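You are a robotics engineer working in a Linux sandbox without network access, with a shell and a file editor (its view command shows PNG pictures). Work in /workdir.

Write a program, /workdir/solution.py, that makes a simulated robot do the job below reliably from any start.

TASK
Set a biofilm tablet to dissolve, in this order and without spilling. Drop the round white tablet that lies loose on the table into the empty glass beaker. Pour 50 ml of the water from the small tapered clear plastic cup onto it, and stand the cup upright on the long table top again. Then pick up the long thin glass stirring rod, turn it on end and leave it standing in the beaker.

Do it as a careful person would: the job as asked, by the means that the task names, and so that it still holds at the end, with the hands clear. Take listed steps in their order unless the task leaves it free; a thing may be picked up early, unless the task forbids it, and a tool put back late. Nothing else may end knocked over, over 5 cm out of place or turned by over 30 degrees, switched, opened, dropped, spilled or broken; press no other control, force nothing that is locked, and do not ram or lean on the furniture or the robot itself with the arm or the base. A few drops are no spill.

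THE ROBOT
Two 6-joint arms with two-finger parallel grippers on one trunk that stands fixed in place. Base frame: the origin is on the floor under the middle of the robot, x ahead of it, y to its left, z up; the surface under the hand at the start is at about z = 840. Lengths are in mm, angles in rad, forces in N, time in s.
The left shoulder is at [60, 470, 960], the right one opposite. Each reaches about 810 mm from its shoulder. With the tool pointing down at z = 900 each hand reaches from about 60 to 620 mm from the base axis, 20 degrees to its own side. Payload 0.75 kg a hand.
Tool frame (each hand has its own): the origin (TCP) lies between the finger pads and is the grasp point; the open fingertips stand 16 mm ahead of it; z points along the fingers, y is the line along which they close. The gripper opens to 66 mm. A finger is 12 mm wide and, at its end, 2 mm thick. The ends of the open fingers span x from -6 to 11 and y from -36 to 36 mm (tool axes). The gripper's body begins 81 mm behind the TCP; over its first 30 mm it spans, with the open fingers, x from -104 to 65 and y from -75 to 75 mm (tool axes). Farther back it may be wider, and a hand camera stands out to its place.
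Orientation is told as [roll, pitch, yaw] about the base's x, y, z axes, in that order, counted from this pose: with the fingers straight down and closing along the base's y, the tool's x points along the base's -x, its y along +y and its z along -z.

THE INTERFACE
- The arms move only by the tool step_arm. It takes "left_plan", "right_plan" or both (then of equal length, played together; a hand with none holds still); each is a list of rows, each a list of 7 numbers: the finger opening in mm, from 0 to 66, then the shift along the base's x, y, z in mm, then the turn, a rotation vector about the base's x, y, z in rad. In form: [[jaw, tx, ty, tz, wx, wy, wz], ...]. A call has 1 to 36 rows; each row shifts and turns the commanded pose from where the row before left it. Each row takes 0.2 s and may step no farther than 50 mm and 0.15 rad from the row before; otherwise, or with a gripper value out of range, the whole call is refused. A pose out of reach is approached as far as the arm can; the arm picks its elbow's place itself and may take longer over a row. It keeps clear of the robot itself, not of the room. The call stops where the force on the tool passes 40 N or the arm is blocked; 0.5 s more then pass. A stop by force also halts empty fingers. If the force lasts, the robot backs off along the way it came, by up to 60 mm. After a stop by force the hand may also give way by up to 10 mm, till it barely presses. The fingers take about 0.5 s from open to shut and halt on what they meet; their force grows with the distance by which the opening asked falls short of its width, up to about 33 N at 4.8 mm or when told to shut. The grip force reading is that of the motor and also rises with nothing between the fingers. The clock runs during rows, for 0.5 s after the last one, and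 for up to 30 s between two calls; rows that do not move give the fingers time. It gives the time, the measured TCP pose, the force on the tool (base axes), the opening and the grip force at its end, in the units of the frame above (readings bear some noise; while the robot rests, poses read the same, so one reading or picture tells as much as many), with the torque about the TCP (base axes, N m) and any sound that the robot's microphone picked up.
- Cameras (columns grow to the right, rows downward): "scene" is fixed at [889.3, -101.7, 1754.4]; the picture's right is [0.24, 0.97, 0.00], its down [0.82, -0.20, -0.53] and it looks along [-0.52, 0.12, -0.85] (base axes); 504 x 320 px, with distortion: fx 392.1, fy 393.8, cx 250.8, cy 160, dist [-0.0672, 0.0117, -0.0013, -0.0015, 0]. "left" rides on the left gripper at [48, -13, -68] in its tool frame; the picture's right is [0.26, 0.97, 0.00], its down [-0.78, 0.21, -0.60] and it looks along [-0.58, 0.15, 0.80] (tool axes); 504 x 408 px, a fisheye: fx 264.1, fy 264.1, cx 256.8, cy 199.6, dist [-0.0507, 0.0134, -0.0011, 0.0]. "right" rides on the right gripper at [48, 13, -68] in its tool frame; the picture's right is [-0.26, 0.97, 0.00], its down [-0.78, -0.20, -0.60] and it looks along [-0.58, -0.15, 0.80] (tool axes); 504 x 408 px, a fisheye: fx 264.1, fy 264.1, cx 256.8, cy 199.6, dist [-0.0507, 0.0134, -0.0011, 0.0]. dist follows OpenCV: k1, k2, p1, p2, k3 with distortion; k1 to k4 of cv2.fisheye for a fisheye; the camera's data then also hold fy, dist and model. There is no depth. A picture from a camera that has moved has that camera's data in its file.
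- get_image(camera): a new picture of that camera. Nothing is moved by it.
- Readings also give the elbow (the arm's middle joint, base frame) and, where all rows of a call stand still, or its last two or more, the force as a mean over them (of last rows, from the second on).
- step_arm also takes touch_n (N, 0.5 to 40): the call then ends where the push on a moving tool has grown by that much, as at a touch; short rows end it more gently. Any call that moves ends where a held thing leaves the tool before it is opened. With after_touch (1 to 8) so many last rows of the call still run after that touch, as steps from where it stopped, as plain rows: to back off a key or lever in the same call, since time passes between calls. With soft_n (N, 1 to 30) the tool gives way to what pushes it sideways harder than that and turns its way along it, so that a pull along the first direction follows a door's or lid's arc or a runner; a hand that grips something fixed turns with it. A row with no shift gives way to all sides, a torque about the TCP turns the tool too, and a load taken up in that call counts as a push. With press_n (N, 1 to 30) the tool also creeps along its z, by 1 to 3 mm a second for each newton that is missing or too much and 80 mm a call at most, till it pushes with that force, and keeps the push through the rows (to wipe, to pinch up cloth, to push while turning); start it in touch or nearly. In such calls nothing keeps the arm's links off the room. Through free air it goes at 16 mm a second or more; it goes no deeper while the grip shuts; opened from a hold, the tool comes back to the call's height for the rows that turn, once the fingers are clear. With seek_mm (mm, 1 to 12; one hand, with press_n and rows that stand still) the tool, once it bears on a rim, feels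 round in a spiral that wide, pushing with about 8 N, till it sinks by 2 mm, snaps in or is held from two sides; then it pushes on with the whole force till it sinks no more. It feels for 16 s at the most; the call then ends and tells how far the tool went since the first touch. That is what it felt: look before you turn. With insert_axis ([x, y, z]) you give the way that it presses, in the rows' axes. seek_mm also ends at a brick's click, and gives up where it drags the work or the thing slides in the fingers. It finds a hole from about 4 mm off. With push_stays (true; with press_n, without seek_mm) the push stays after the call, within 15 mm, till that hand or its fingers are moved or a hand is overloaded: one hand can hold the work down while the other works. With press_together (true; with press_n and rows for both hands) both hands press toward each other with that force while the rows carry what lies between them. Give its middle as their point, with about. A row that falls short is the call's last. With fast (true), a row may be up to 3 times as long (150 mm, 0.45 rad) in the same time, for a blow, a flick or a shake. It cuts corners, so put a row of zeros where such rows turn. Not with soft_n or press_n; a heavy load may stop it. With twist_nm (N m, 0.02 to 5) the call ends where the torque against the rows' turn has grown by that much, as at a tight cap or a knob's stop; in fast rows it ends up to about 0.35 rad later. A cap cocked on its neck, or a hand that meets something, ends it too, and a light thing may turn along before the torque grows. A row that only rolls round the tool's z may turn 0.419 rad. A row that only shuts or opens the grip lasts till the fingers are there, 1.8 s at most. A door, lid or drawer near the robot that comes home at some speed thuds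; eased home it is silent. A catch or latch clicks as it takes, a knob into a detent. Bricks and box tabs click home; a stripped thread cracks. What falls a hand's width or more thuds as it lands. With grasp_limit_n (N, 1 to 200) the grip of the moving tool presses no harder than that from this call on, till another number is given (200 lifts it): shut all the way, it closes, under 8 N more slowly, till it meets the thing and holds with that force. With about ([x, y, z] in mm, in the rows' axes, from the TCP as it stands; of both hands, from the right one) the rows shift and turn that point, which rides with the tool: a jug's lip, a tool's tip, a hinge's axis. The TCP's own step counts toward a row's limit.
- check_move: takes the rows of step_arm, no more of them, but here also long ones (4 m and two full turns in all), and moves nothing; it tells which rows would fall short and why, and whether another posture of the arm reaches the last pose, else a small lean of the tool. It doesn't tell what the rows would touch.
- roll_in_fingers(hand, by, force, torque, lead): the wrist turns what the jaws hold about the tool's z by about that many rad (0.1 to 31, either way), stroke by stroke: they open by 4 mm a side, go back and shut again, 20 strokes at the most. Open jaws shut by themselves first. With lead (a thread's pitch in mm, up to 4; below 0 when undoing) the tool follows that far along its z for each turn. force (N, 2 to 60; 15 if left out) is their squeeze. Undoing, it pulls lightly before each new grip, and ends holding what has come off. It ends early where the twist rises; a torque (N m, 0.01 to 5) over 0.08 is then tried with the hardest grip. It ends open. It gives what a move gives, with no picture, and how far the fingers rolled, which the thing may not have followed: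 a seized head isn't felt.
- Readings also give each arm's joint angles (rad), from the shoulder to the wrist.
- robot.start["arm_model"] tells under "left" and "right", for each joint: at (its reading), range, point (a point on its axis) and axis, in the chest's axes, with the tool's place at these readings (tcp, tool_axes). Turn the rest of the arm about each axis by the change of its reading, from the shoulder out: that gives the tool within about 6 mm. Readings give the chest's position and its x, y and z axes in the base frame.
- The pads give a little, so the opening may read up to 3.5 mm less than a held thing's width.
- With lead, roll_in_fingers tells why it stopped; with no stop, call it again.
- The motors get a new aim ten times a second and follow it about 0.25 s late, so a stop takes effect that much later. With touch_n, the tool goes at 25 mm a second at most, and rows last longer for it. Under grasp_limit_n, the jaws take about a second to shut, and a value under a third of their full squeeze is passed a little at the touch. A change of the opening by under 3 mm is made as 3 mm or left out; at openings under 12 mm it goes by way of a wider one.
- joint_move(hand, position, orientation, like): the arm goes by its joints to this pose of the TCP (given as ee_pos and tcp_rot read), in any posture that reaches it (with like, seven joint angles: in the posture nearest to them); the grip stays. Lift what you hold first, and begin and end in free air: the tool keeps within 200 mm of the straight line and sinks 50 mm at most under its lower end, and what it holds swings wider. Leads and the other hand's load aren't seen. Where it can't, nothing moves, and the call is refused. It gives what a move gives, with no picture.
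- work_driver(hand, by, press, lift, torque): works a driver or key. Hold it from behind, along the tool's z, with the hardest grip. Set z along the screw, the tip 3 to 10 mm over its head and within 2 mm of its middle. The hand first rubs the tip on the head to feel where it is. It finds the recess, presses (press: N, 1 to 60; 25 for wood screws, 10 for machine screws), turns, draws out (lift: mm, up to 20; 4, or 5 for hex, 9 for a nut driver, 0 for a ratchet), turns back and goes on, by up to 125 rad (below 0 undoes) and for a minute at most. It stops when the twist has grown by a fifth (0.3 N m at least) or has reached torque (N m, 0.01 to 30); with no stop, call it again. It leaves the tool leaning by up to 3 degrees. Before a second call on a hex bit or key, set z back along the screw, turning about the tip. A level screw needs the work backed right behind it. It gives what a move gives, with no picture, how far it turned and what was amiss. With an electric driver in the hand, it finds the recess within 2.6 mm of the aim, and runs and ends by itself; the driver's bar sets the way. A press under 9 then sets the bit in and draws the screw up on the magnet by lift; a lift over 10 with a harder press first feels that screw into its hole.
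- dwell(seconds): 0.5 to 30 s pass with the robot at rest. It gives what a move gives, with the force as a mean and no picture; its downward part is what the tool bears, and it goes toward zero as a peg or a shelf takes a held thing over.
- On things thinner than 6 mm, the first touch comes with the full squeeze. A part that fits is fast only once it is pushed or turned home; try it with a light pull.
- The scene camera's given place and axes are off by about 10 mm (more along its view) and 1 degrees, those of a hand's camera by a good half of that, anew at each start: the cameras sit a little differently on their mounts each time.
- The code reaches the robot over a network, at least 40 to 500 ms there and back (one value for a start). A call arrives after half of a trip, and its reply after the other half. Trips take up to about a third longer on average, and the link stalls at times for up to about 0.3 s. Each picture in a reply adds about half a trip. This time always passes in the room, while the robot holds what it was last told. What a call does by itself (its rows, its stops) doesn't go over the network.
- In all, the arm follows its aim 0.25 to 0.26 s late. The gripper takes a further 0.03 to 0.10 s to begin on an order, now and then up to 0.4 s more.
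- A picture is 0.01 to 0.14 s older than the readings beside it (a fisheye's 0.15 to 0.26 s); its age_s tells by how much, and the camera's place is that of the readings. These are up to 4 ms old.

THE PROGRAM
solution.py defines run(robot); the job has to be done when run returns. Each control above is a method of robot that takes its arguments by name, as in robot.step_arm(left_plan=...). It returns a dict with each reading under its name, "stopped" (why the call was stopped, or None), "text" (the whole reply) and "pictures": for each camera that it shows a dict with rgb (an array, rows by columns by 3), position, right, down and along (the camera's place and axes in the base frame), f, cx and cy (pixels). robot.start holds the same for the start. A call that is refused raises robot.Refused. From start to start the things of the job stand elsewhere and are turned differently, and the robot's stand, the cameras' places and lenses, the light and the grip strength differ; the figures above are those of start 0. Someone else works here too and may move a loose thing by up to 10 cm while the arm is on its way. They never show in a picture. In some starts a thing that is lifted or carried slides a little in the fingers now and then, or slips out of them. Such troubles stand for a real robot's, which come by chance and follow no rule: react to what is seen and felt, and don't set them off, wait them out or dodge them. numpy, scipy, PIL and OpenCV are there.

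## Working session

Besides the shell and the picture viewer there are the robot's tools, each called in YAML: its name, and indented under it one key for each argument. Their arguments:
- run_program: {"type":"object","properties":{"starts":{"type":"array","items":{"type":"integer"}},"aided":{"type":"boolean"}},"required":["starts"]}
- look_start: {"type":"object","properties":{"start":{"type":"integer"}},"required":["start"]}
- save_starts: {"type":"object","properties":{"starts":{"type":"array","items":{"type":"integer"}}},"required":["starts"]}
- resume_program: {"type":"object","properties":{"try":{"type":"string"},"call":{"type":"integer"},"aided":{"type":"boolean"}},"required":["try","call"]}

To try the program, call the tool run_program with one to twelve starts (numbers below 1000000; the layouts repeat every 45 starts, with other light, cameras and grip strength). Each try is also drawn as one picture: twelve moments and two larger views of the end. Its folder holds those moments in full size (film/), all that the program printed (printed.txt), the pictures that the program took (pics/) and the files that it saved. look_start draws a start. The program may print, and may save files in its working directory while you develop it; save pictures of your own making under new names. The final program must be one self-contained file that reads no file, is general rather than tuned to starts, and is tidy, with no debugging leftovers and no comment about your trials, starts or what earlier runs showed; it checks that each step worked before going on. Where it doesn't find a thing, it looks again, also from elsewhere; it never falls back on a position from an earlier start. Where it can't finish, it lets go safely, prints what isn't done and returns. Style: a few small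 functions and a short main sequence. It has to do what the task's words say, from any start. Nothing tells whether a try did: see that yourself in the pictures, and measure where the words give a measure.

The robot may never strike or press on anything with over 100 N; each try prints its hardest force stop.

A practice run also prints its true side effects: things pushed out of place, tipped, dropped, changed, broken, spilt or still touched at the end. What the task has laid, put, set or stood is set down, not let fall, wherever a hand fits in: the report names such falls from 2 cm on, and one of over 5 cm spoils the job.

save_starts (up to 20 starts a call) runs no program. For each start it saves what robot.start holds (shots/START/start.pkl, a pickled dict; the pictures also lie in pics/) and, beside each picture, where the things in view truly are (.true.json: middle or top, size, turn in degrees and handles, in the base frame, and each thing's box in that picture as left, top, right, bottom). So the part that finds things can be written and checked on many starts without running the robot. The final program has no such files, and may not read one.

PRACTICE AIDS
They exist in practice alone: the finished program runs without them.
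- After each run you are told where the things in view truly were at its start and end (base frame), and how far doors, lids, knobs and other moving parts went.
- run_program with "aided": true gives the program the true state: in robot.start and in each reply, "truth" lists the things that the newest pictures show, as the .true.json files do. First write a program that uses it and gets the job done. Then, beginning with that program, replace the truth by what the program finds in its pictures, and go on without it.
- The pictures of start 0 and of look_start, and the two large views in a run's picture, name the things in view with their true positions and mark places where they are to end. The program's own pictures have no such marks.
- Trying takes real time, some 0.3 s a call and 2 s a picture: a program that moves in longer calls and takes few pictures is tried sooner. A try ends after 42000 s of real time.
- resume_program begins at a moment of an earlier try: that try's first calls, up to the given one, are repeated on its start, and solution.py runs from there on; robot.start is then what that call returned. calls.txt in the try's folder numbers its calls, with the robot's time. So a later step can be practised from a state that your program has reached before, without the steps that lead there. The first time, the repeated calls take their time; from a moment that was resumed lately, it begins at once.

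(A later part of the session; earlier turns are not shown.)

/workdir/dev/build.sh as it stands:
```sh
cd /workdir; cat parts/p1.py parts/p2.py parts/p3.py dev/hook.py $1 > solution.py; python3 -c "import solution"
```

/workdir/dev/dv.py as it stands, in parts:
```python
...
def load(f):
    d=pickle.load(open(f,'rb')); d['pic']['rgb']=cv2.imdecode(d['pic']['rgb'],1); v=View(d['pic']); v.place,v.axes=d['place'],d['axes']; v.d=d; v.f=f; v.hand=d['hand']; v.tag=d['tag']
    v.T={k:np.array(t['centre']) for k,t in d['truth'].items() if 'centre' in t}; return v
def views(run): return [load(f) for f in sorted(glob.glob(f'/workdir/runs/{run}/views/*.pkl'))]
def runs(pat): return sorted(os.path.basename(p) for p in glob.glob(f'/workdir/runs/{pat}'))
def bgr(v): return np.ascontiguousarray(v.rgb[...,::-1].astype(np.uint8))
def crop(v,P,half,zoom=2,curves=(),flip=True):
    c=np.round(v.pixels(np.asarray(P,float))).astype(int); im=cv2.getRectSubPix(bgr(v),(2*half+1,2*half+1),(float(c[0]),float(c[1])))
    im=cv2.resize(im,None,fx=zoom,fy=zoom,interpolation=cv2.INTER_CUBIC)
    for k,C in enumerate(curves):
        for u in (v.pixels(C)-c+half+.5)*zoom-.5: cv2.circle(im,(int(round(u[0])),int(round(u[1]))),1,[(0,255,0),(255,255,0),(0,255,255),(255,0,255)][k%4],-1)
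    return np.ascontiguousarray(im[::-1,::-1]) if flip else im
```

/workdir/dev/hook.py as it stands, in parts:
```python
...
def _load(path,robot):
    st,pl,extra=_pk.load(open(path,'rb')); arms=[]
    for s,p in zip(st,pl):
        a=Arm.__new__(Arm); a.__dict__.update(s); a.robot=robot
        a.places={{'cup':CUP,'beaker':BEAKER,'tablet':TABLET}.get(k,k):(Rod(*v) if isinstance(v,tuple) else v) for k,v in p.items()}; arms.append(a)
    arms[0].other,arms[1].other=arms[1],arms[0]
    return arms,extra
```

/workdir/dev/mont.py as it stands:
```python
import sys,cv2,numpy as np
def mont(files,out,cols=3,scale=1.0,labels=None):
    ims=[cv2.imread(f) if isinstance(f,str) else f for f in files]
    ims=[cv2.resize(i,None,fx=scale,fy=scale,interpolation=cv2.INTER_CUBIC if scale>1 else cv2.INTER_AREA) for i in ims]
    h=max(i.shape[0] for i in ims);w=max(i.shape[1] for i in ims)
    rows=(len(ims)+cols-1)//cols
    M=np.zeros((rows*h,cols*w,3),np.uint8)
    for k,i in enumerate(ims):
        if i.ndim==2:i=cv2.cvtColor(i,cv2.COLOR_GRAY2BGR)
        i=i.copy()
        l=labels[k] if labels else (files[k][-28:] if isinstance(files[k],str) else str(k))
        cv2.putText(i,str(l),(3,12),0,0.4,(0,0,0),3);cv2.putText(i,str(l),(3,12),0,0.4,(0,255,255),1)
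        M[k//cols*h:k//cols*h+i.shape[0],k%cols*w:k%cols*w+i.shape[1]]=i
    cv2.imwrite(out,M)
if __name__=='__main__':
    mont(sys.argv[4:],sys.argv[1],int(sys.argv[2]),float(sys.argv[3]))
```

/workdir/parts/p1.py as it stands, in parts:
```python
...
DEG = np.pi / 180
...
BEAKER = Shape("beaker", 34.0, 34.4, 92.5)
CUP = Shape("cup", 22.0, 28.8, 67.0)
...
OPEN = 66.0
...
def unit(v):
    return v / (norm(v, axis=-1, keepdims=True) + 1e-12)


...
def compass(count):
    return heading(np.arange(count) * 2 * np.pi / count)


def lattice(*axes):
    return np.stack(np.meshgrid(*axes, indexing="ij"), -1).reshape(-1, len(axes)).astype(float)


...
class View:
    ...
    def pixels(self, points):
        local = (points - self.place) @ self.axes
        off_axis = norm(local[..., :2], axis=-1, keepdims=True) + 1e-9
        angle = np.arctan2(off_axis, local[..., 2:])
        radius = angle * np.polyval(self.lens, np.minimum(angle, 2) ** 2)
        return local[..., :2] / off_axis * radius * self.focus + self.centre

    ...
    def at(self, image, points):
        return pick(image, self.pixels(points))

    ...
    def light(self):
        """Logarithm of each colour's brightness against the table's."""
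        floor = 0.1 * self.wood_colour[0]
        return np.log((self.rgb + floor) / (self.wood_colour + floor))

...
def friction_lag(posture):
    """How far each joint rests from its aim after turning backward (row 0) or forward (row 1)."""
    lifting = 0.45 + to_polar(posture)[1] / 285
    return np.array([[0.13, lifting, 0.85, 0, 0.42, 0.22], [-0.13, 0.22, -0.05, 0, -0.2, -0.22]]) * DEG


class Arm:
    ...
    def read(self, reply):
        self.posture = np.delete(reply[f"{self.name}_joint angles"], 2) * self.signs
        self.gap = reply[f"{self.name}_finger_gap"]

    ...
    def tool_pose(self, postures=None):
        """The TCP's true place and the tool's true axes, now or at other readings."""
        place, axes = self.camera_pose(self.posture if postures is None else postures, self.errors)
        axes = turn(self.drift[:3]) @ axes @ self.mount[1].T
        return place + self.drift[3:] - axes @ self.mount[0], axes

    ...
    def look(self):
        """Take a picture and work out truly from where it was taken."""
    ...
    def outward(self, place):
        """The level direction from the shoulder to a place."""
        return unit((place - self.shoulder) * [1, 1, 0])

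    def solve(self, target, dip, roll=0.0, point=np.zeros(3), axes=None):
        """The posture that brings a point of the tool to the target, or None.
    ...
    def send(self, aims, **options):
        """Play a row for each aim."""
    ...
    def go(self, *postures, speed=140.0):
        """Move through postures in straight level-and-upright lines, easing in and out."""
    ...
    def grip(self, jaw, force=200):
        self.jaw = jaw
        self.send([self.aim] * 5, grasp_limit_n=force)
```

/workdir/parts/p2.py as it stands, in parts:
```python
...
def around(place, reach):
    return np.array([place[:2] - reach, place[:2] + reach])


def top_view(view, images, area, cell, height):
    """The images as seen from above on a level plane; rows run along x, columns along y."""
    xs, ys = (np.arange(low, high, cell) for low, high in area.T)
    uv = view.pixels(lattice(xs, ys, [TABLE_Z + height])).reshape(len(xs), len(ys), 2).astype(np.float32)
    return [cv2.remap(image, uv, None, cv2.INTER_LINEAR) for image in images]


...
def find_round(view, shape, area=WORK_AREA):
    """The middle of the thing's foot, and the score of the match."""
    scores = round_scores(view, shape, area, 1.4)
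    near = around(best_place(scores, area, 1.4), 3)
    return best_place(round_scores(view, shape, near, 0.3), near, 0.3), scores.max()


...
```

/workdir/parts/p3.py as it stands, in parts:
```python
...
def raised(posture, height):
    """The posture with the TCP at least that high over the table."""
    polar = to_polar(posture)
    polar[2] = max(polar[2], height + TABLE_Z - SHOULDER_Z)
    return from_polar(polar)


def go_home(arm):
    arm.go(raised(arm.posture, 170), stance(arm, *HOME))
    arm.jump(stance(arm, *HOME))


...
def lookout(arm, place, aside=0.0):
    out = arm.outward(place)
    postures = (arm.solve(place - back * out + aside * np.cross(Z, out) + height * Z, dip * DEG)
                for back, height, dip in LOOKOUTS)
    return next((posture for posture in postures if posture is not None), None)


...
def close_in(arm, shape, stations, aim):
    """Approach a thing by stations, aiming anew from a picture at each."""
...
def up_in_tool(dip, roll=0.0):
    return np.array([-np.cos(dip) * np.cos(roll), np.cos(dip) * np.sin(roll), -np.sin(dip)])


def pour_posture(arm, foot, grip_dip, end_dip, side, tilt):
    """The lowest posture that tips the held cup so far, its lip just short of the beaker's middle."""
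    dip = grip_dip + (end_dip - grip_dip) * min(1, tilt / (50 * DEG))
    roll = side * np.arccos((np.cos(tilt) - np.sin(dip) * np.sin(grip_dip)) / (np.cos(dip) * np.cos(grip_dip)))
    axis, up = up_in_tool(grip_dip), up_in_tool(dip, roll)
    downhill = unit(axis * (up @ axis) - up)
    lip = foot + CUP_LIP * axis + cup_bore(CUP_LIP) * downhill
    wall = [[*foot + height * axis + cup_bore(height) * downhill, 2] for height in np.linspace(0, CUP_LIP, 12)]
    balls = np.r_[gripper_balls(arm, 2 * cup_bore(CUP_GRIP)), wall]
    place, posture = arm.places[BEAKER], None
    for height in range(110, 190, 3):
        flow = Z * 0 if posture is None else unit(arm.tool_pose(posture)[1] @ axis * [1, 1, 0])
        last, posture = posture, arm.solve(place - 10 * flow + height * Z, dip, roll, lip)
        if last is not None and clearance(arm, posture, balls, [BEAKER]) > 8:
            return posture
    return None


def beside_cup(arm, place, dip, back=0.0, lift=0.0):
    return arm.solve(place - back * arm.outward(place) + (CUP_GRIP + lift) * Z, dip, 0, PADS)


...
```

```bash
cd /workdir; sed -i 's/arm.solve(place - 10 \* flow + height/arm.solve(place - SHORT * flow + height/; s/^PADS = /SHORT = 10\nPADS = /' parts/p3.py
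cat > dev/run3.py <<'E'

def run(robot):
    global SHORT
    SHORT=3
    arms,x=_load('/workdir/runs/015_start20/held.pkl',robot); arm=arms[0]; w=arms[1]
    foot,dip,side=x['foot'],x['dip'],x['side']
    P=w.places[BEAKER]
    w.go(w.solve(P-170*w.outward(P)+150*Z,50*DEG)); w.go(w.solve(P-120*w.outward(P)+120*Z,50*DEG)); w.look()
    pp=lambda t:pour_posture(arm,foot,dip,dip,side,t*DEG)
    arm.go(pp(10),speed=60); arm.go(pp(20),pp(30),speed=50); arm.look(); w.look()
    for t in (35,40,45,50,55,60,65):
        arm.go(pp(t),speed=60); w.look(); arm.look(); w.look()
        print(t,np.degrees(np.arccos(arm.tool_pose()[1][2] @ up_in_tool(dip))),arm.tool_pose()[0]-arm.places[BEAKER])
    arm.go(pp(45),pp(30),pp(10),speed=80); w.look()
    arm.go(raised(x['down'],170),speed=80); w.look(); arm.go(x['down'],speed=50); arm.grip(OPEN); arm.look()
    close_in(arm, CUP, [(50, 30), (70, 70)], lambda place, station: beside_cup(arm, place, dip, *station))
    go_home(arm); w.go(lookout(w,P)); w.look()
E
sh dev/build.sh dev/run3.py
```

```text
(no output)
```

resume_program:
  try: "015_start20"
  call: 71

```text
start 20: the program ran to its end; ended at 229 s after 50 calls; force stops 0; side effects: none; picture: runs/016_start20/film.png
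truly, at the start (base frame, mm): pool tablet middle [324.0, 49.0, 850.0], turned 30.0 degrees; lab beaker middle [367.0, -52.0, 887.0], turned -150.0 degrees; dosing cup middle [479.0, 161.0, 874.0], turned -24.0 degrees; patio table top [590.0, -300.0, 840.0], turned -90.0 degrees; stirring rod middle [371.0, -305.0, 843.0], turned -152.0 degrees; sample cell middle [515.0, -380.0, 872.0], turned -90.0 degrees; cleaning cloth middle [703.0, 483.0, 843.0], its own corners [[610.0, 580.0, 843.0], [604.0, 396.0, 843.0], [790.0, 389.0, 843.0], [795.0, 573.0, 843.0]], 100% lying open; sample cell middle [527.0, -418.0, 872.0], turned -90.0 degrees
truly, at the end (base frame, mm): lab beaker middle [366.0, -52.0, 887.0], turned -150.0 degrees; dosing cup middle [480.0, 162.0, 874.0], turned -24.0 degrees; patio table top [590.0, -300.0, 840.0], turned -90.0 degrees; stirring rod middle [371.0, -305.0, 843.0], turned -152.0 degrees; sample cell middle [515.0, -380.0, 872.0], turned -90.0 degrees; sample cell middle [527.0, -418.0, 872.0], turned -90.0 degrees; concrete sample middle [750.0, -80.0, 852.0], turned -92.0 degrees
35 34.75859277778001 [ 36.3  12.2 146.5]
40 40.03903519429096 [ 37.8  10.  145. ]
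45 45.21540726054062 [ 36.8   7.7 142.3]
50 50.08390269558298 [ 35.4   5.8 138.4]
55 56.00065780585042 [ 36.2   2.3 138.4]
60 59.946907707710395 [ 34.7   2.6 135.4]
65 65.02623288637939 [ 32.2   0.5 134.9]
  spot 27 left cup [473.6 164.3 840. ] 0.41 [ 0.7 -0.9  0. ]
  spot 28 left cup [473.9 164.5 840. ] 0.9 [ 1.  -0.7  0. ]
```

```bash
cd /workdir; rm -f v/*.png; cat > /tmp/t.py <<'E'
exec(open('/workdir/dev/dv.py').read())
A=views('016_start20')
B=np.array([362,-55,840.])
S=[crop(A[i],B+75*Z,135,1.7) for i in (3,6,8,9,12,15,18,21)]
mont(S,'v/a.png',4,1,[3,6,8,9,12,15,18,21])
S=[bgr(A[i])[::-1,::-1].copy() for i in (1,4,7,10,13,16,19,22)]+[crop(A[i],B+40*Z,100,2) for i in (24,25,29)]
mont(S,'v/b.png',4,.9)
E
python3 /tmp/t.py
```

```text
(no output)
```

View /workdir/v/a.png

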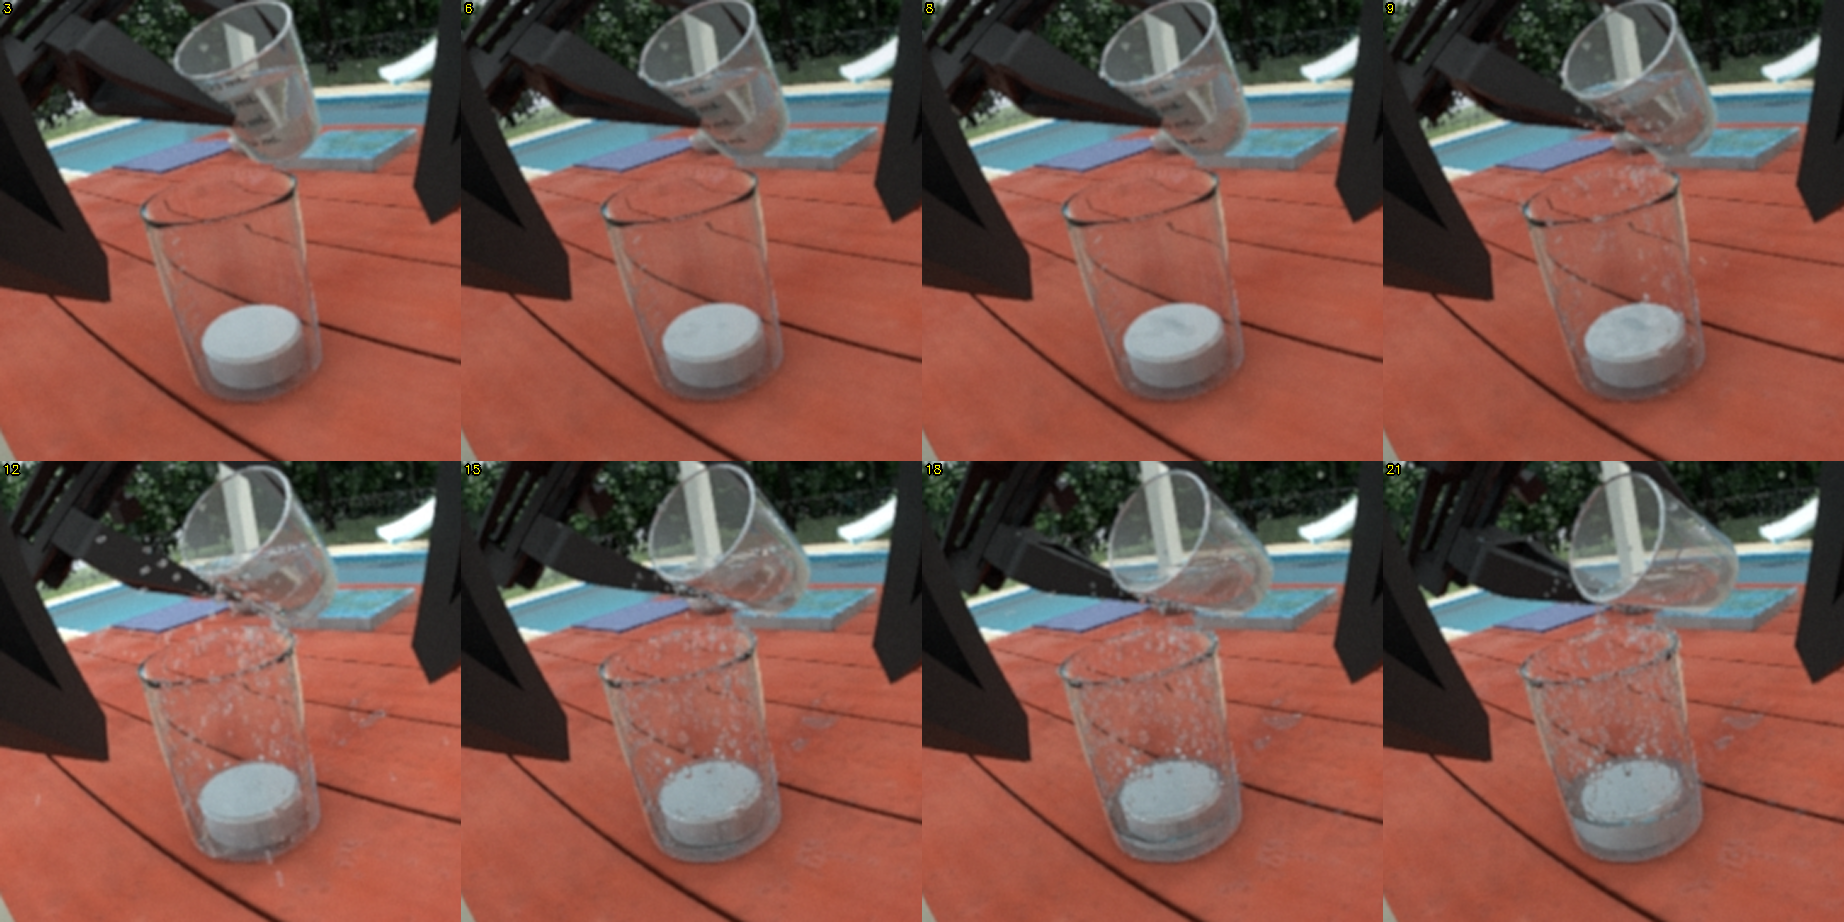

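View /workdir/v/b.png

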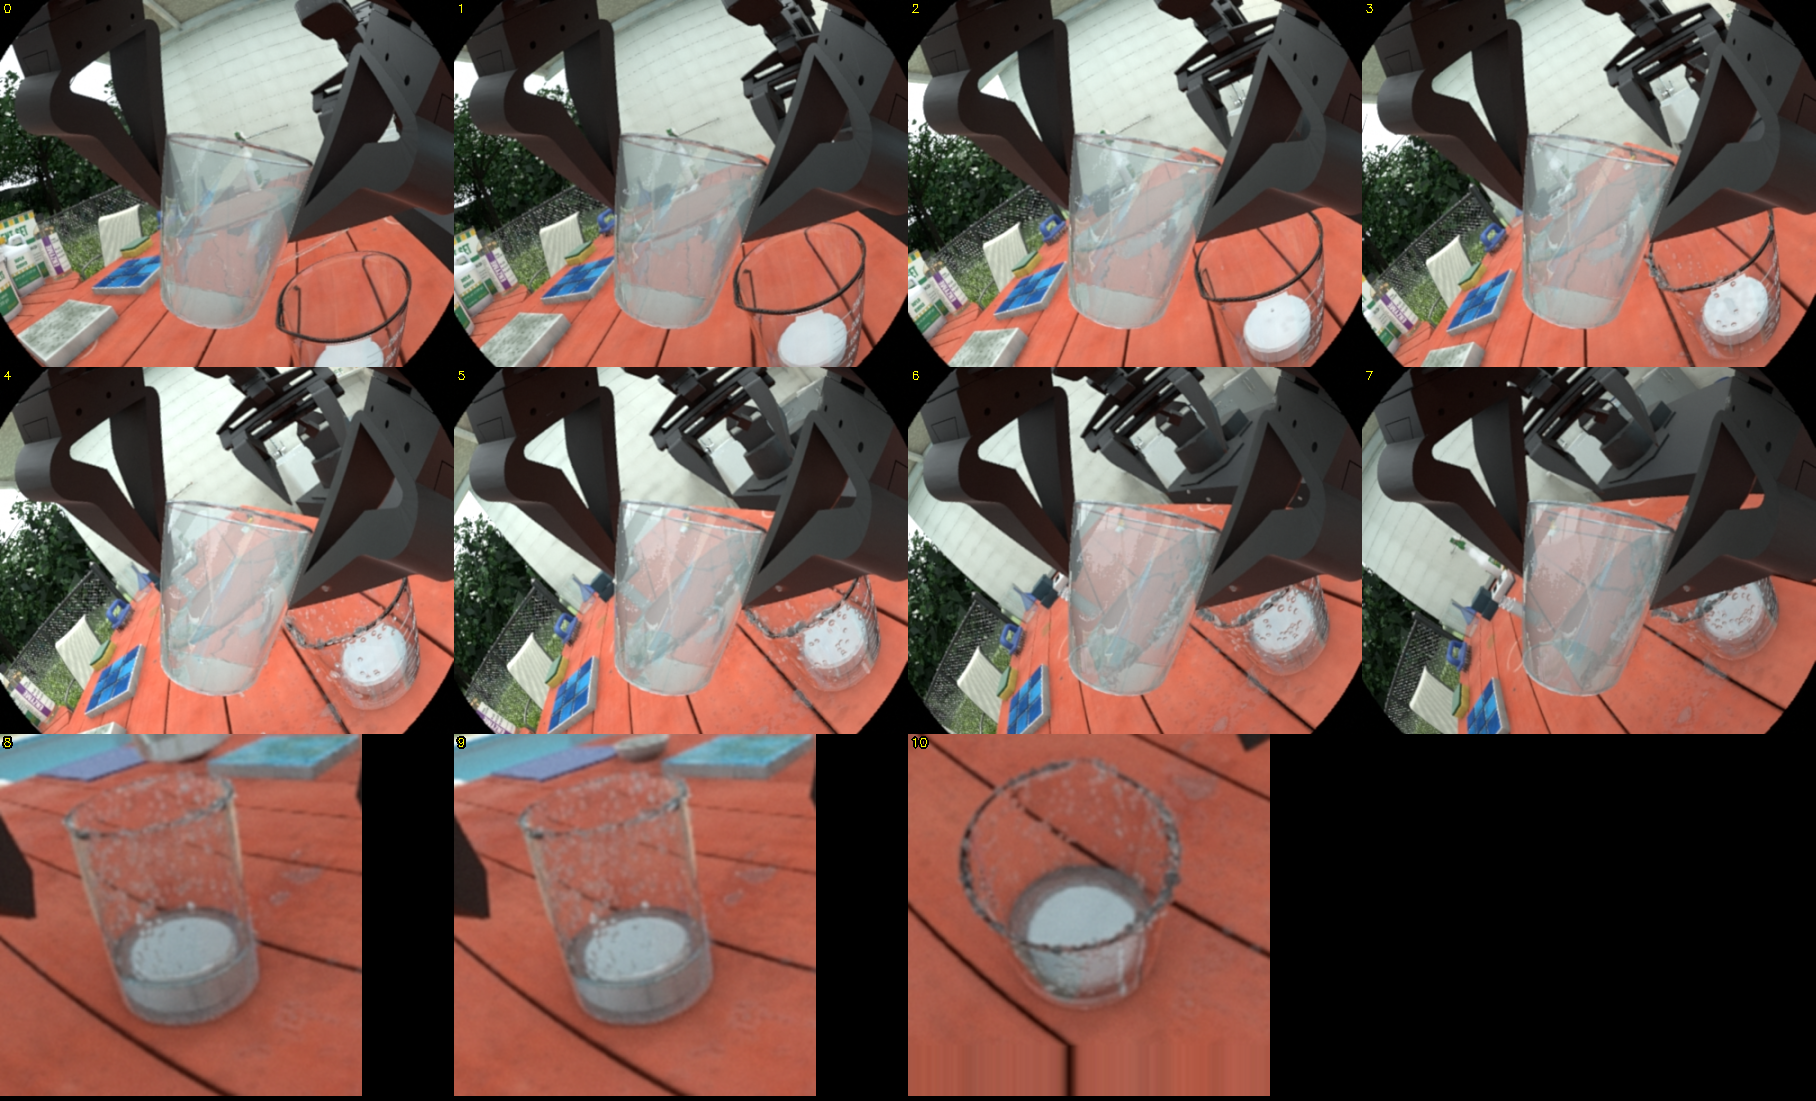

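```bash
cd /workdir; cat > dev/run3.py <<'E'

def run(robot):
    global SHORT
    SHORT,END,ROWS,T=PARAMS
    arms,x=_load('/workdir/runs/015_start20/held.pkl',robot); arm=arms[0]; w=arms[1]
    foot,dip,side=x['foot'],x['dip'],x['side']
    P=w.places[BEAKER]
    near=w.solve(P-120*w.outward(P)+120*Z,50*DEG); top=w.solve(P-0*w.outward(P)+170*Z,75*DEG)
    w.go(top); w.look()
    w.go(w.solve(P-170*w.outward(P)+150*Z,50*DEG)); w.go(near)
    pp=lambda t:pour_posture(arm,foot,dip,END*DEG,side,t*DEG)
    arm.go(pp(10),speed=60); arm.go(pp(20),pp(30),speed=50); w.look()
    path=[pp(t) for t in np.linspace(30,T,ROWS+1)[1:]]
    aims=[q-friction_lag(q).mean(0) for q in path]
    arm.send(aims,fast=True); w.look(); w.look(); arm.look(); w.look()
    print(np.degrees(np.arccos(arm.tool_pose()[1][2] @ up_in_tool(dip))),arm.tool_pose()[0]-arm.places[BEAKER])
    arm.go(pp(45),pp(30),pp(10),speed=100); w.look()
    arm.go(raised(x['down'],170),speed=80); arm.go(x['down'],speed=50); arm.grip(OPEN)
    close_in(arm, CUP, [(50, 30), (70, 70)], lambda place, station: beside_cup(arm, place, dip, *station))
    go_home(arm); w.go(raised(w.posture,170),top); w.look()
E
cat > dev/show3.py <<'E'
exec(open('/workdir/dev/dv.py').read())
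S=[];L=[]
for r in sys.argv[1:]:
    A=views(runs(r+'*')[0]);B=np.array([362,-55,840.])
    S+=[crop(A[i],B+75*Z,135,1.5) for i in (2,3,6)]
    ar=around(B,130); T=[top_view(v,[v.rgb],ar,.64,0)[0] for v in (A[0],A[-1])]
    S+=[np.clip(128+(T[1]/np.median(T[1],(0,1))-T[0]/np.median(T[0],(0,1)))*250,0,255).astype(np.uint8)[::-1,::-1,1].copy(),crop(A[-1],B,135,1.5)]; L+=[r]*5
mont(S,'v/a.png',5,.95,L)
E
(cat dev/run3.py; echo "PARAMS=(5,40,4,62)") > /tmp/r.py; sh dev/build.sh /tmp/r.py
```

```text
(no output)
```

resume_program:
  try: "015_start20"
  call: 71

```text
start 20: the program ran to its end; ended at 211 s after 25 calls; force stops 0; side effects: none; picture: runs/017_start20/film.png
truly, at the start (base frame, mm): pool tablet middle [324.0, 49.0, 850.0], turned 30.0 degrees; lab beaker middle [367.0, -52.0, 887.0], turned -150.0 degrees; dosing cup middle [479.0, 161.0, 874.0], turned -24.0 degrees; patio table top [590.0, -300.0, 840.0], turned -90.0 degrees; stirring rod middle [371.0, -305.0, 843.0], turned -152.0 degrees; sample cell middle [515.0, -380.0, 872.0], turned -90.0 degrees; cleaning cloth middle [703.0, 483.0, 843.0], its own corners [[610.0, 580.0, 843.0], [604.0, 396.0, 843.0], [790.0, 389.0, 843.0], [795.0, 573.0, 843.0]], 100% lying open; sample cell middle [527.0, -418.0, 872.0], turned -90.0 degrees
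truly, at the end (base frame, mm): lab beaker middle [366.0, -52.0, 887.0], turned -150.0 degrees; dosing cup middle [481.0, 159.0, 874.0], turned -21.0 degrees; patio table top [590.0, -300.0, 840.0], turned -90.0 degrees; stirring rod middle [371.0, -305.0, 843.0], turned -152.0 degrees; sample cell middle [515.0, -380.0, 872.0], turned -90.0 degrees; concrete sample middle [750.0, -80.0, 852.0], turned -92.0 degrees; sample cell middle [527.0, -418.0, 872.0], turned -90.0 degrees
62.25488801081067 [ 36.1   2.6 145. ]
  spot 7 left cup [474.2 161.7 840. ] 0.39 [ 1.3 -3.5  0. ]
  spot 8 left cup [475.  161.7 840. ] 0.86 [ 2.1 -3.5  0. ]
```

```bash
cd /workdir; (cat dev/run3.py; echo "PARAMS=(5,65,4,62)") > /tmp/r.py; sed -i 's/min(1, tilt \/ (50 \* DEG))/min(1, tilt \/ (40 * DEG))/' parts/p3.py; sh dev/build.sh /tmp/r.py
```

```text
(no output)
```

resume_program:
  try: "015_start20"
  call: 71

```text
start 20: the program ran to its end; ended at 214 s after 26 calls; force stops 0; side effects: none; picture: runs/018_start20/film.png
truly, at the start (base frame, mm): pool tablet middle [324.0, 49.0, 850.0], turned 30.0 degrees; lab beaker middle [367.0, -52.0, 887.0], turned -150.0 degrees; dosing cup middle [479.0, 161.0, 874.0], turned -24.0 degrees; patio table top [590.0, -300.0, 840.0], turned -90.0 degrees; stirring rod middle [371.0, -305.0, 843.0], turned -152.0 degrees; sample cell middle [515.0, -380.0, 872.0], turned -90.0 degrees; cleaning cloth middle [703.0, 483.0, 843.0], its own corners [[610.0, 580.0, 843.0], [604.0, 396.0, 843.0], [790.0, 389.0, 843.0], [795.0, 573.0, 843.0]], 100% lying open; sample cell middle [527.0, -418.0, 872.0], turned -90.0 degrees
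truly, at the end (base frame, mm): lab beaker middle [366.0, -52.0, 887.0], turned -150.0 degrees; dosing cup middle [482.0, 162.0, 874.0], turned -24.0 degrees; patio table top [590.0, -300.0, 840.0], turned -90.0 degrees; stirring rod middle [371.0, -305.0, 843.0], turned -152.0 degrees; sample cell middle [515.0, -380.0, 872.0], turned -90.0 degrees; concrete sample middle [750.0, -80.0, 852.0], turned -92.0 degrees; sample cell middle [527.0, -418.0, 872.0], turned -90.0 degrees
62.281357257250164 [ 36.4  -1.1 141.8]
  spot 7 left cup [475.  164.5 840. ] 0.35 [ 2.1 -0.7  0. ]
  spot 8 left cup [475.3 164.5 840. ] 0.85 [ 2.4 -0.7  0. ]
```

```bash
cd /workdir; rm -f v/*.png; python3 dev/show3.py 017 018
```

```text
(no output)
```

View /workdir/v/a.png

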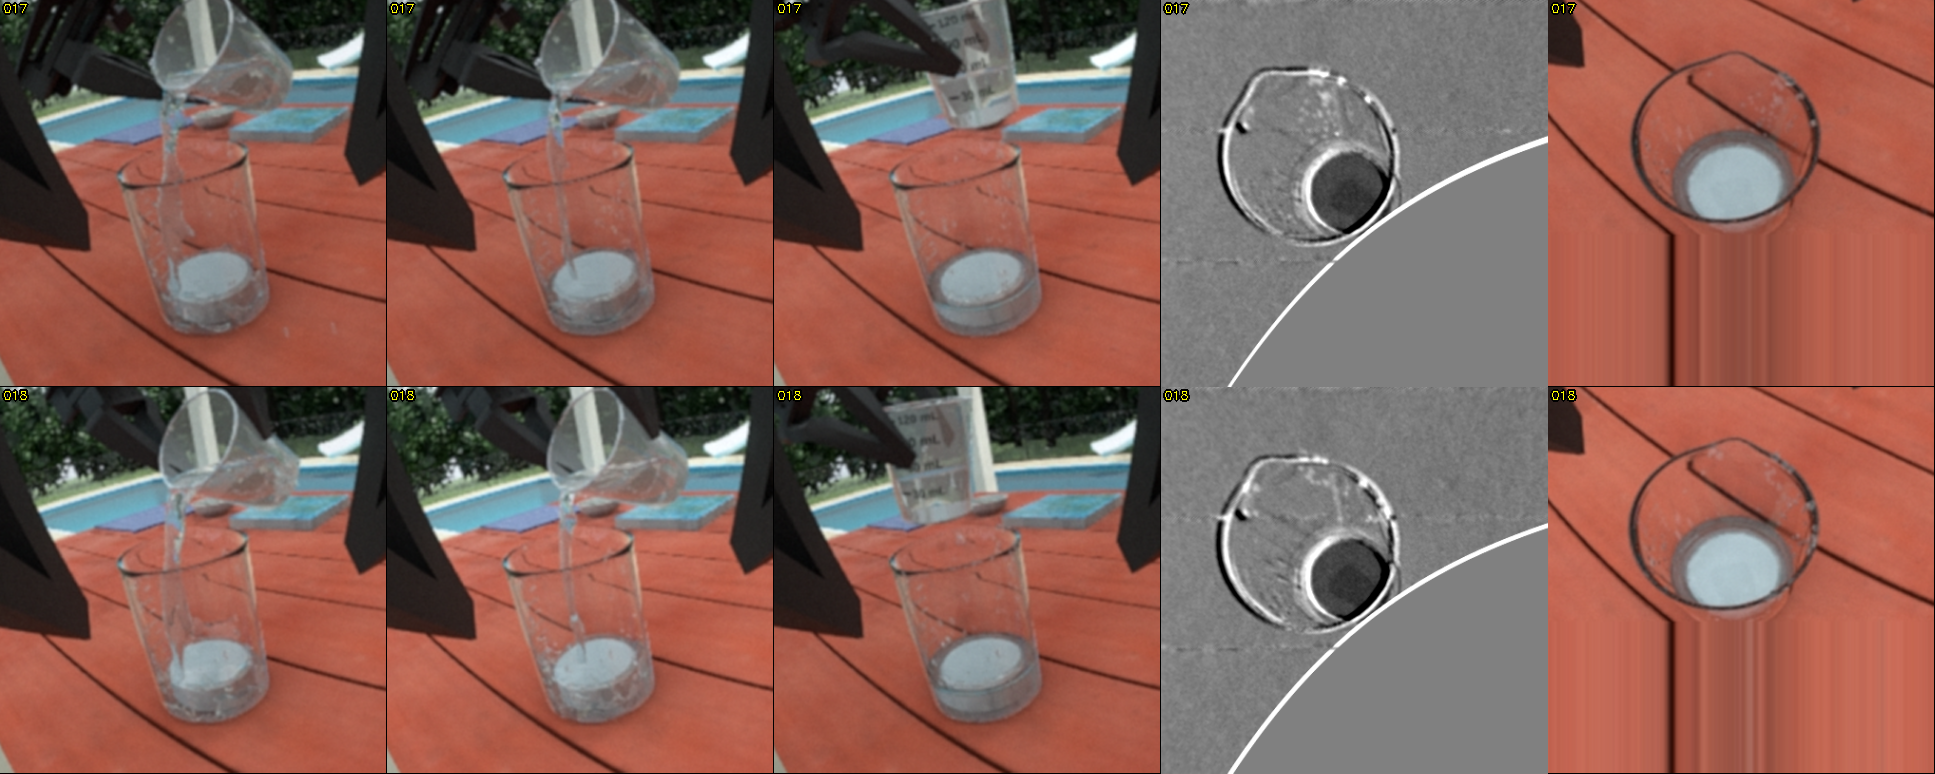

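```bash
cd /workdir; rm -f v/*.png; cat > dev/cupfit.py <<'E'
exec(open('/workdir/dev/dv.py').read())
from scipy.optimize import minimize
def fit_rim(v,c,R=28.8,H=67):
    im=ndimage.gaussian_filter(v.light[...,2],1.0)-ndimage.gaussian_filter(v.light[...,2],3.0)
    ring=R*compass(72)+H*Z
    f=lambda d:-np.tanh(v.at(im,c+d+ring)/0.15).mean()
    G=lattice(*[np.arange(-6,6.1,1)]*3); s=-np.tanh(v.at(im,c+G[:,None]+ring)/0.15).mean(1)
    d=G[s.argmin()]; r=minimize(f,d,method='Nelder-Mead',options=dict(initial_simplex=np.r_[[d],d+.5*np.eye(3)],xatol=.02,fatol=1e-4))
    return c+r.x,-r.fun
E
cat > /tmp/t.py <<'E'
exec(open('/workdir/dev/cupfit.py').read())
S=[]
for r,i in [('013_start0',25),('013_start0',55),('015_start20',24),('017_start20',8)]+[(f'009_start{s}',14) for s in (3,5,8,14,16,20,28,35)]:
    v=load(f'runs/{r}/views/{i:03d}.pkl'); 
    c0=v.T['cup'].copy() if 'cup' in v.T else np.array([474,162,840.]); c0[2]=840
    c,s=find_round(v,CUP,around(c0,25)); c2,s2=fit_rim(v,c); print(r,i,c,round(s,2),c2-c,round(s2,2),v.place-c2)
    # ortho view in plane through axis, facing the camera
    out=unit((c2-v.place)*[1,1,0]); lat=np.cross(Z,out)
    hs=np.arange(72,-4,-.16); an=np.radians(np.arange(-88,88,.4))
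    P=c2+hs[:,None,None]*Z+(21+0.115*hs)[:,None,None]*(-out*np.cos(an)[:,None]-lat*np.sin(an)[:,None])
    uv=v.pixels(P).astype(np.float32); im=cv2.remap(bgr(v),uv,None,cv2.INTER_CUBIC)
    for h in range(0,71,10): cv2.line(im,(0,int((72-h)/.16)),(12,int((72-h)/.16)),(0,255,0)); cv2.putText(im,str(h),(14,int((72-h)/.16)+4),0,.4,(0,255,0))
    S.append(im)
mont(S,'v/a.png',4,1)
E
python3 /tmp/t.py
```

```text
013_start0 25 [476.2 303.6 840. ] 0.88 [ 2.4 -0.3 -0.9] 0.9 [-144.1   47.7  131.5]
013_start0 55 [477.6 304.4 840. ] 0.81 [ 2.6 -0.7 -0.9] 0.9 [-146.1   47.5  126.8]
015_start20 24 [472.7 165.1 840. ] 0.81 [ 1.5 -1.  -0.6] 0.84 [-135.2   88.3  129.1]
017_start20 8 [475.  161.7 840. ] 0.82 [ 1.4 -1.  -0.4] 0.81 [-139.6   91.9  126.9]
009_start3 14 [505.5 223.5 840. ] 0.66 [ 0.1 -0.1  0. ] 0.6 [-124.6   52.4  102.2]
009_start5 14 [535.1 320.2 840. ] 0.67 [ 0.7 -0.6 -0.2] 0.6 [-116.3   23.1  101. ]
009_start8 14 [454.5  63.6 840. ] 0.83 [ 1.3 -1.  -0.5] 0.79 [-110.6   90.9  115.9]
009_start14 14 [394.4 282.5 840. ] 0.85 [ 1.  -0.3 -0.3] 0.78 [-120.7   54.6  106.4]
009_start16 14 [497.7 275.2 840. ] 0.6 [ 2.3 -0.7 -0.7] 0.69 [-110.4   40.4  101. ]
009_start20 14 [474.2 160.1 840. ] 0.72 [ 0.5 -0.7 -0.1] 0.75 [-114.3   77.6  107.4]
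009_start28 14 [458.9 248.2 840. ] 0.75 [ 2.9 -0.6 -0.8] 0.79 [-128.    46.2  112.2]
009_start35 14 [402.5 152.1 840. ] 0.96 [ 1.3 -0.8 -0.3] 0.83 [-103.6   85.4  102. ]
```

View /workdir/v/a.png

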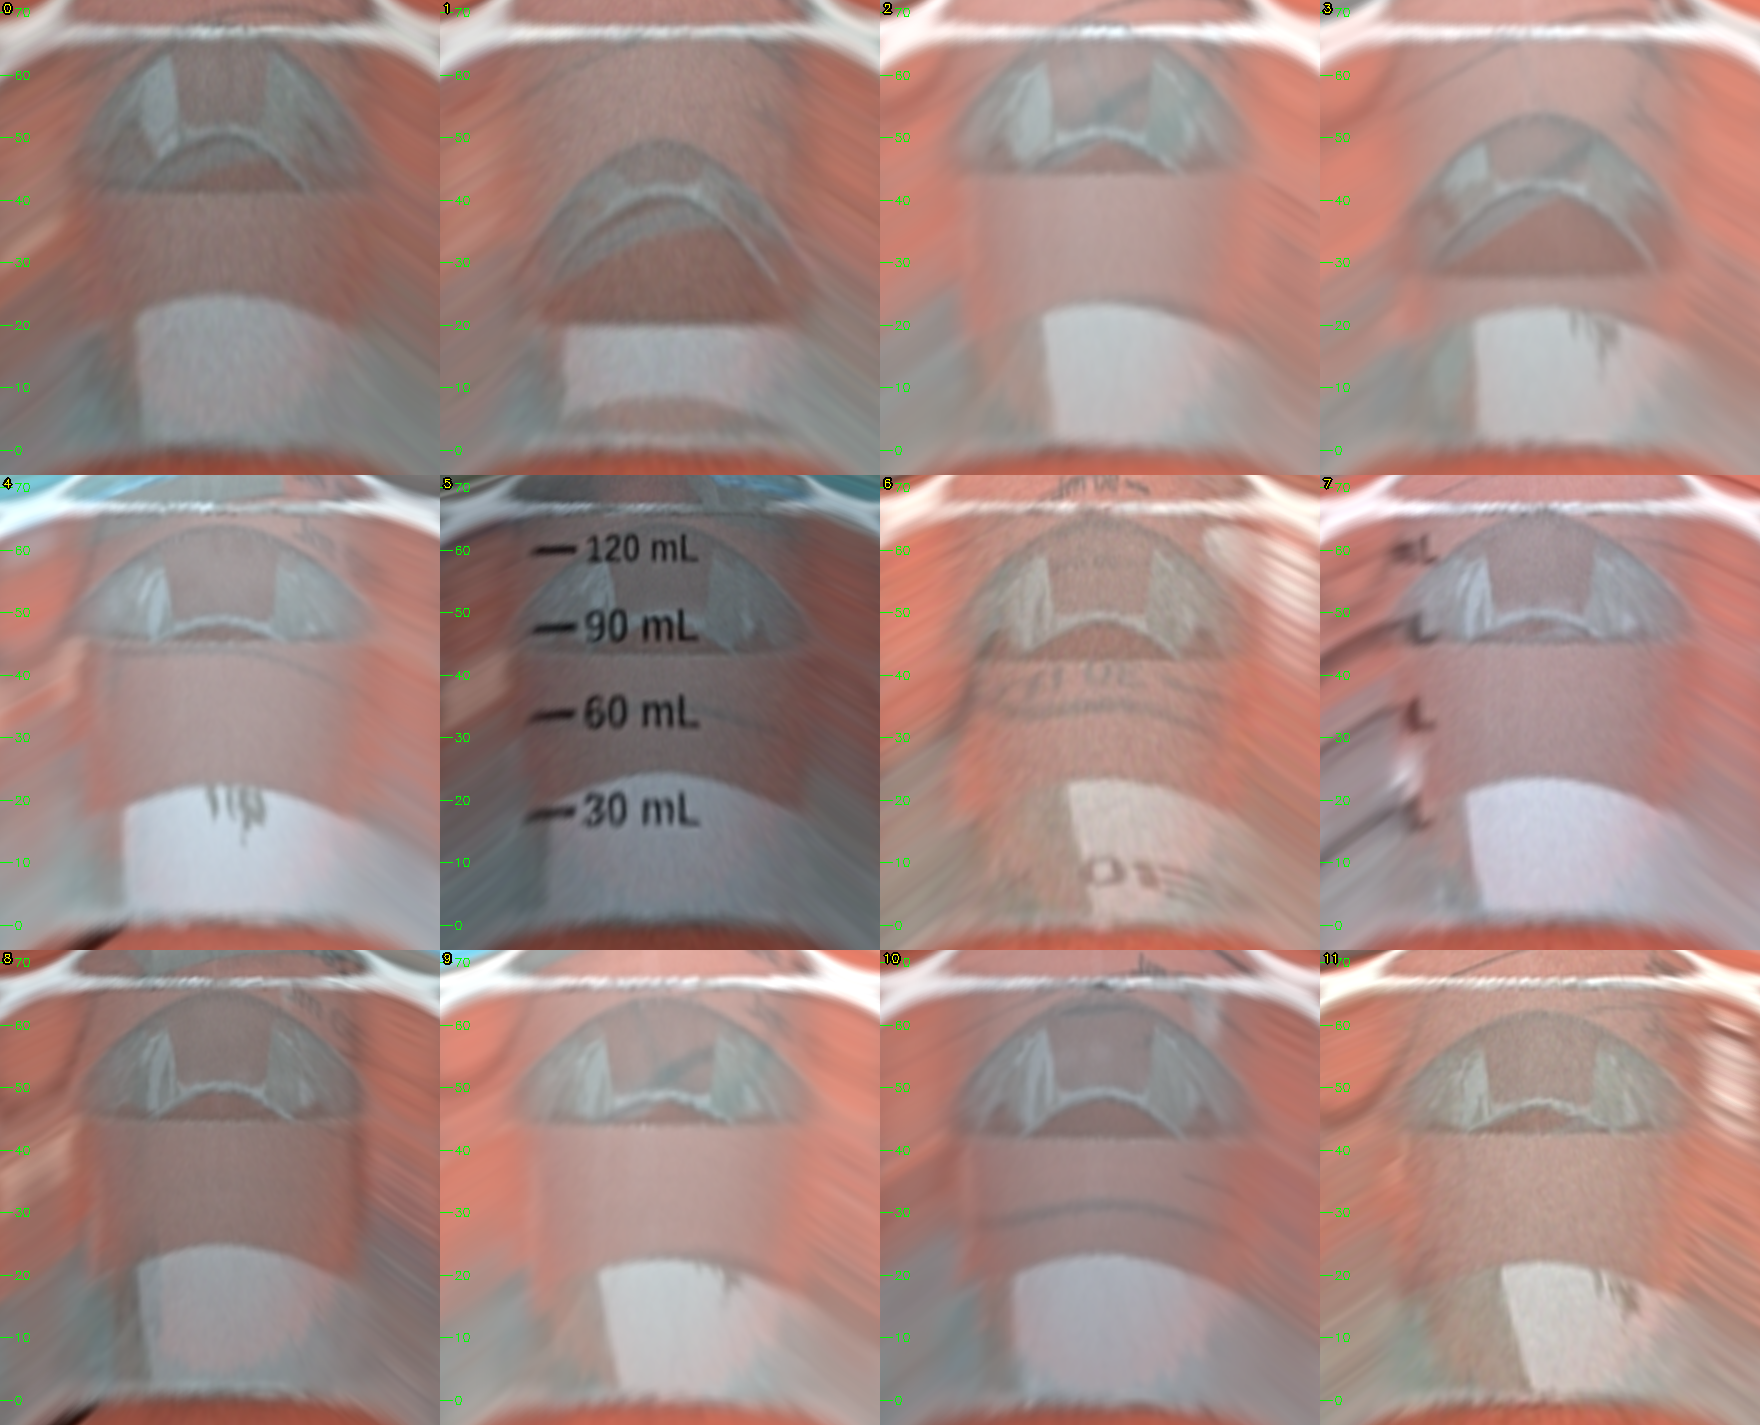

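```bash
cd /workdir; rm -f v/*.png; cat > /tmp/t.py <<'E'
exec(open('/workdir/dev/cupfit.py').read())
S=[]
for r,i in [('013_start0',25),('013_start0',55),('015_start20',24),('017_start20',8)]+[(f'009_start{s}',14) for s in (8,14,28,35)]:
    v=load(f'runs/{r}/views/{i:03d}.pkl'); 
    c0=v.T['cup'].copy() if 'cup' in v.T else np.array([474,162,840.]); c0[2]=840
    c,s=find_round(v,CUP,around(c0,25)); c2,s2=fit_rim(v,c)
    w=c2-v.place; D=norm(w[:2]); out=unit(w*[1,1,0]); lat=np.cross(Z,out)
    hs=np.arange(74,-10,-.15); rs=np.arange(35,-35,-.15)
    s=(np.abs(rs)+0.115*(v.place[2]-c2[2]-hs[:,None]))/D   # tangent on a cone
    P=c2+hs[:,None,None]*Z+(-out*(np.abs(rs)*s)[...,None]+lat*(rs*np.sqrt(1-s*s))[...,None])
    uv=v.pixels(P).astype(np.float32); im=cv2.remap(v.pale,uv,None,cv2.INTER_CUBIC); im=cv2.cvtColor(np.clip(im*400+40,0,255).astype(np.uint8),cv2.COLOR_GRAY2BGR)
    for h in range(0,71,5):
        for sg in (-1,1):
            cv2.circle(im,(int((35-sg*(22.5+.11*h))/.15),int((74-h)/.15)),1,(0,255,0),-1)
            cv2.circle(im,(int((35-sg*(20.5+.11*h))/.15),int((74-h)/.15)),1,(0,0,255),-1)
    S.append(im)
mont(S,'v/a.png',4,1)
E
python3 /tmp/t.py
```

```text
(no output)
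```

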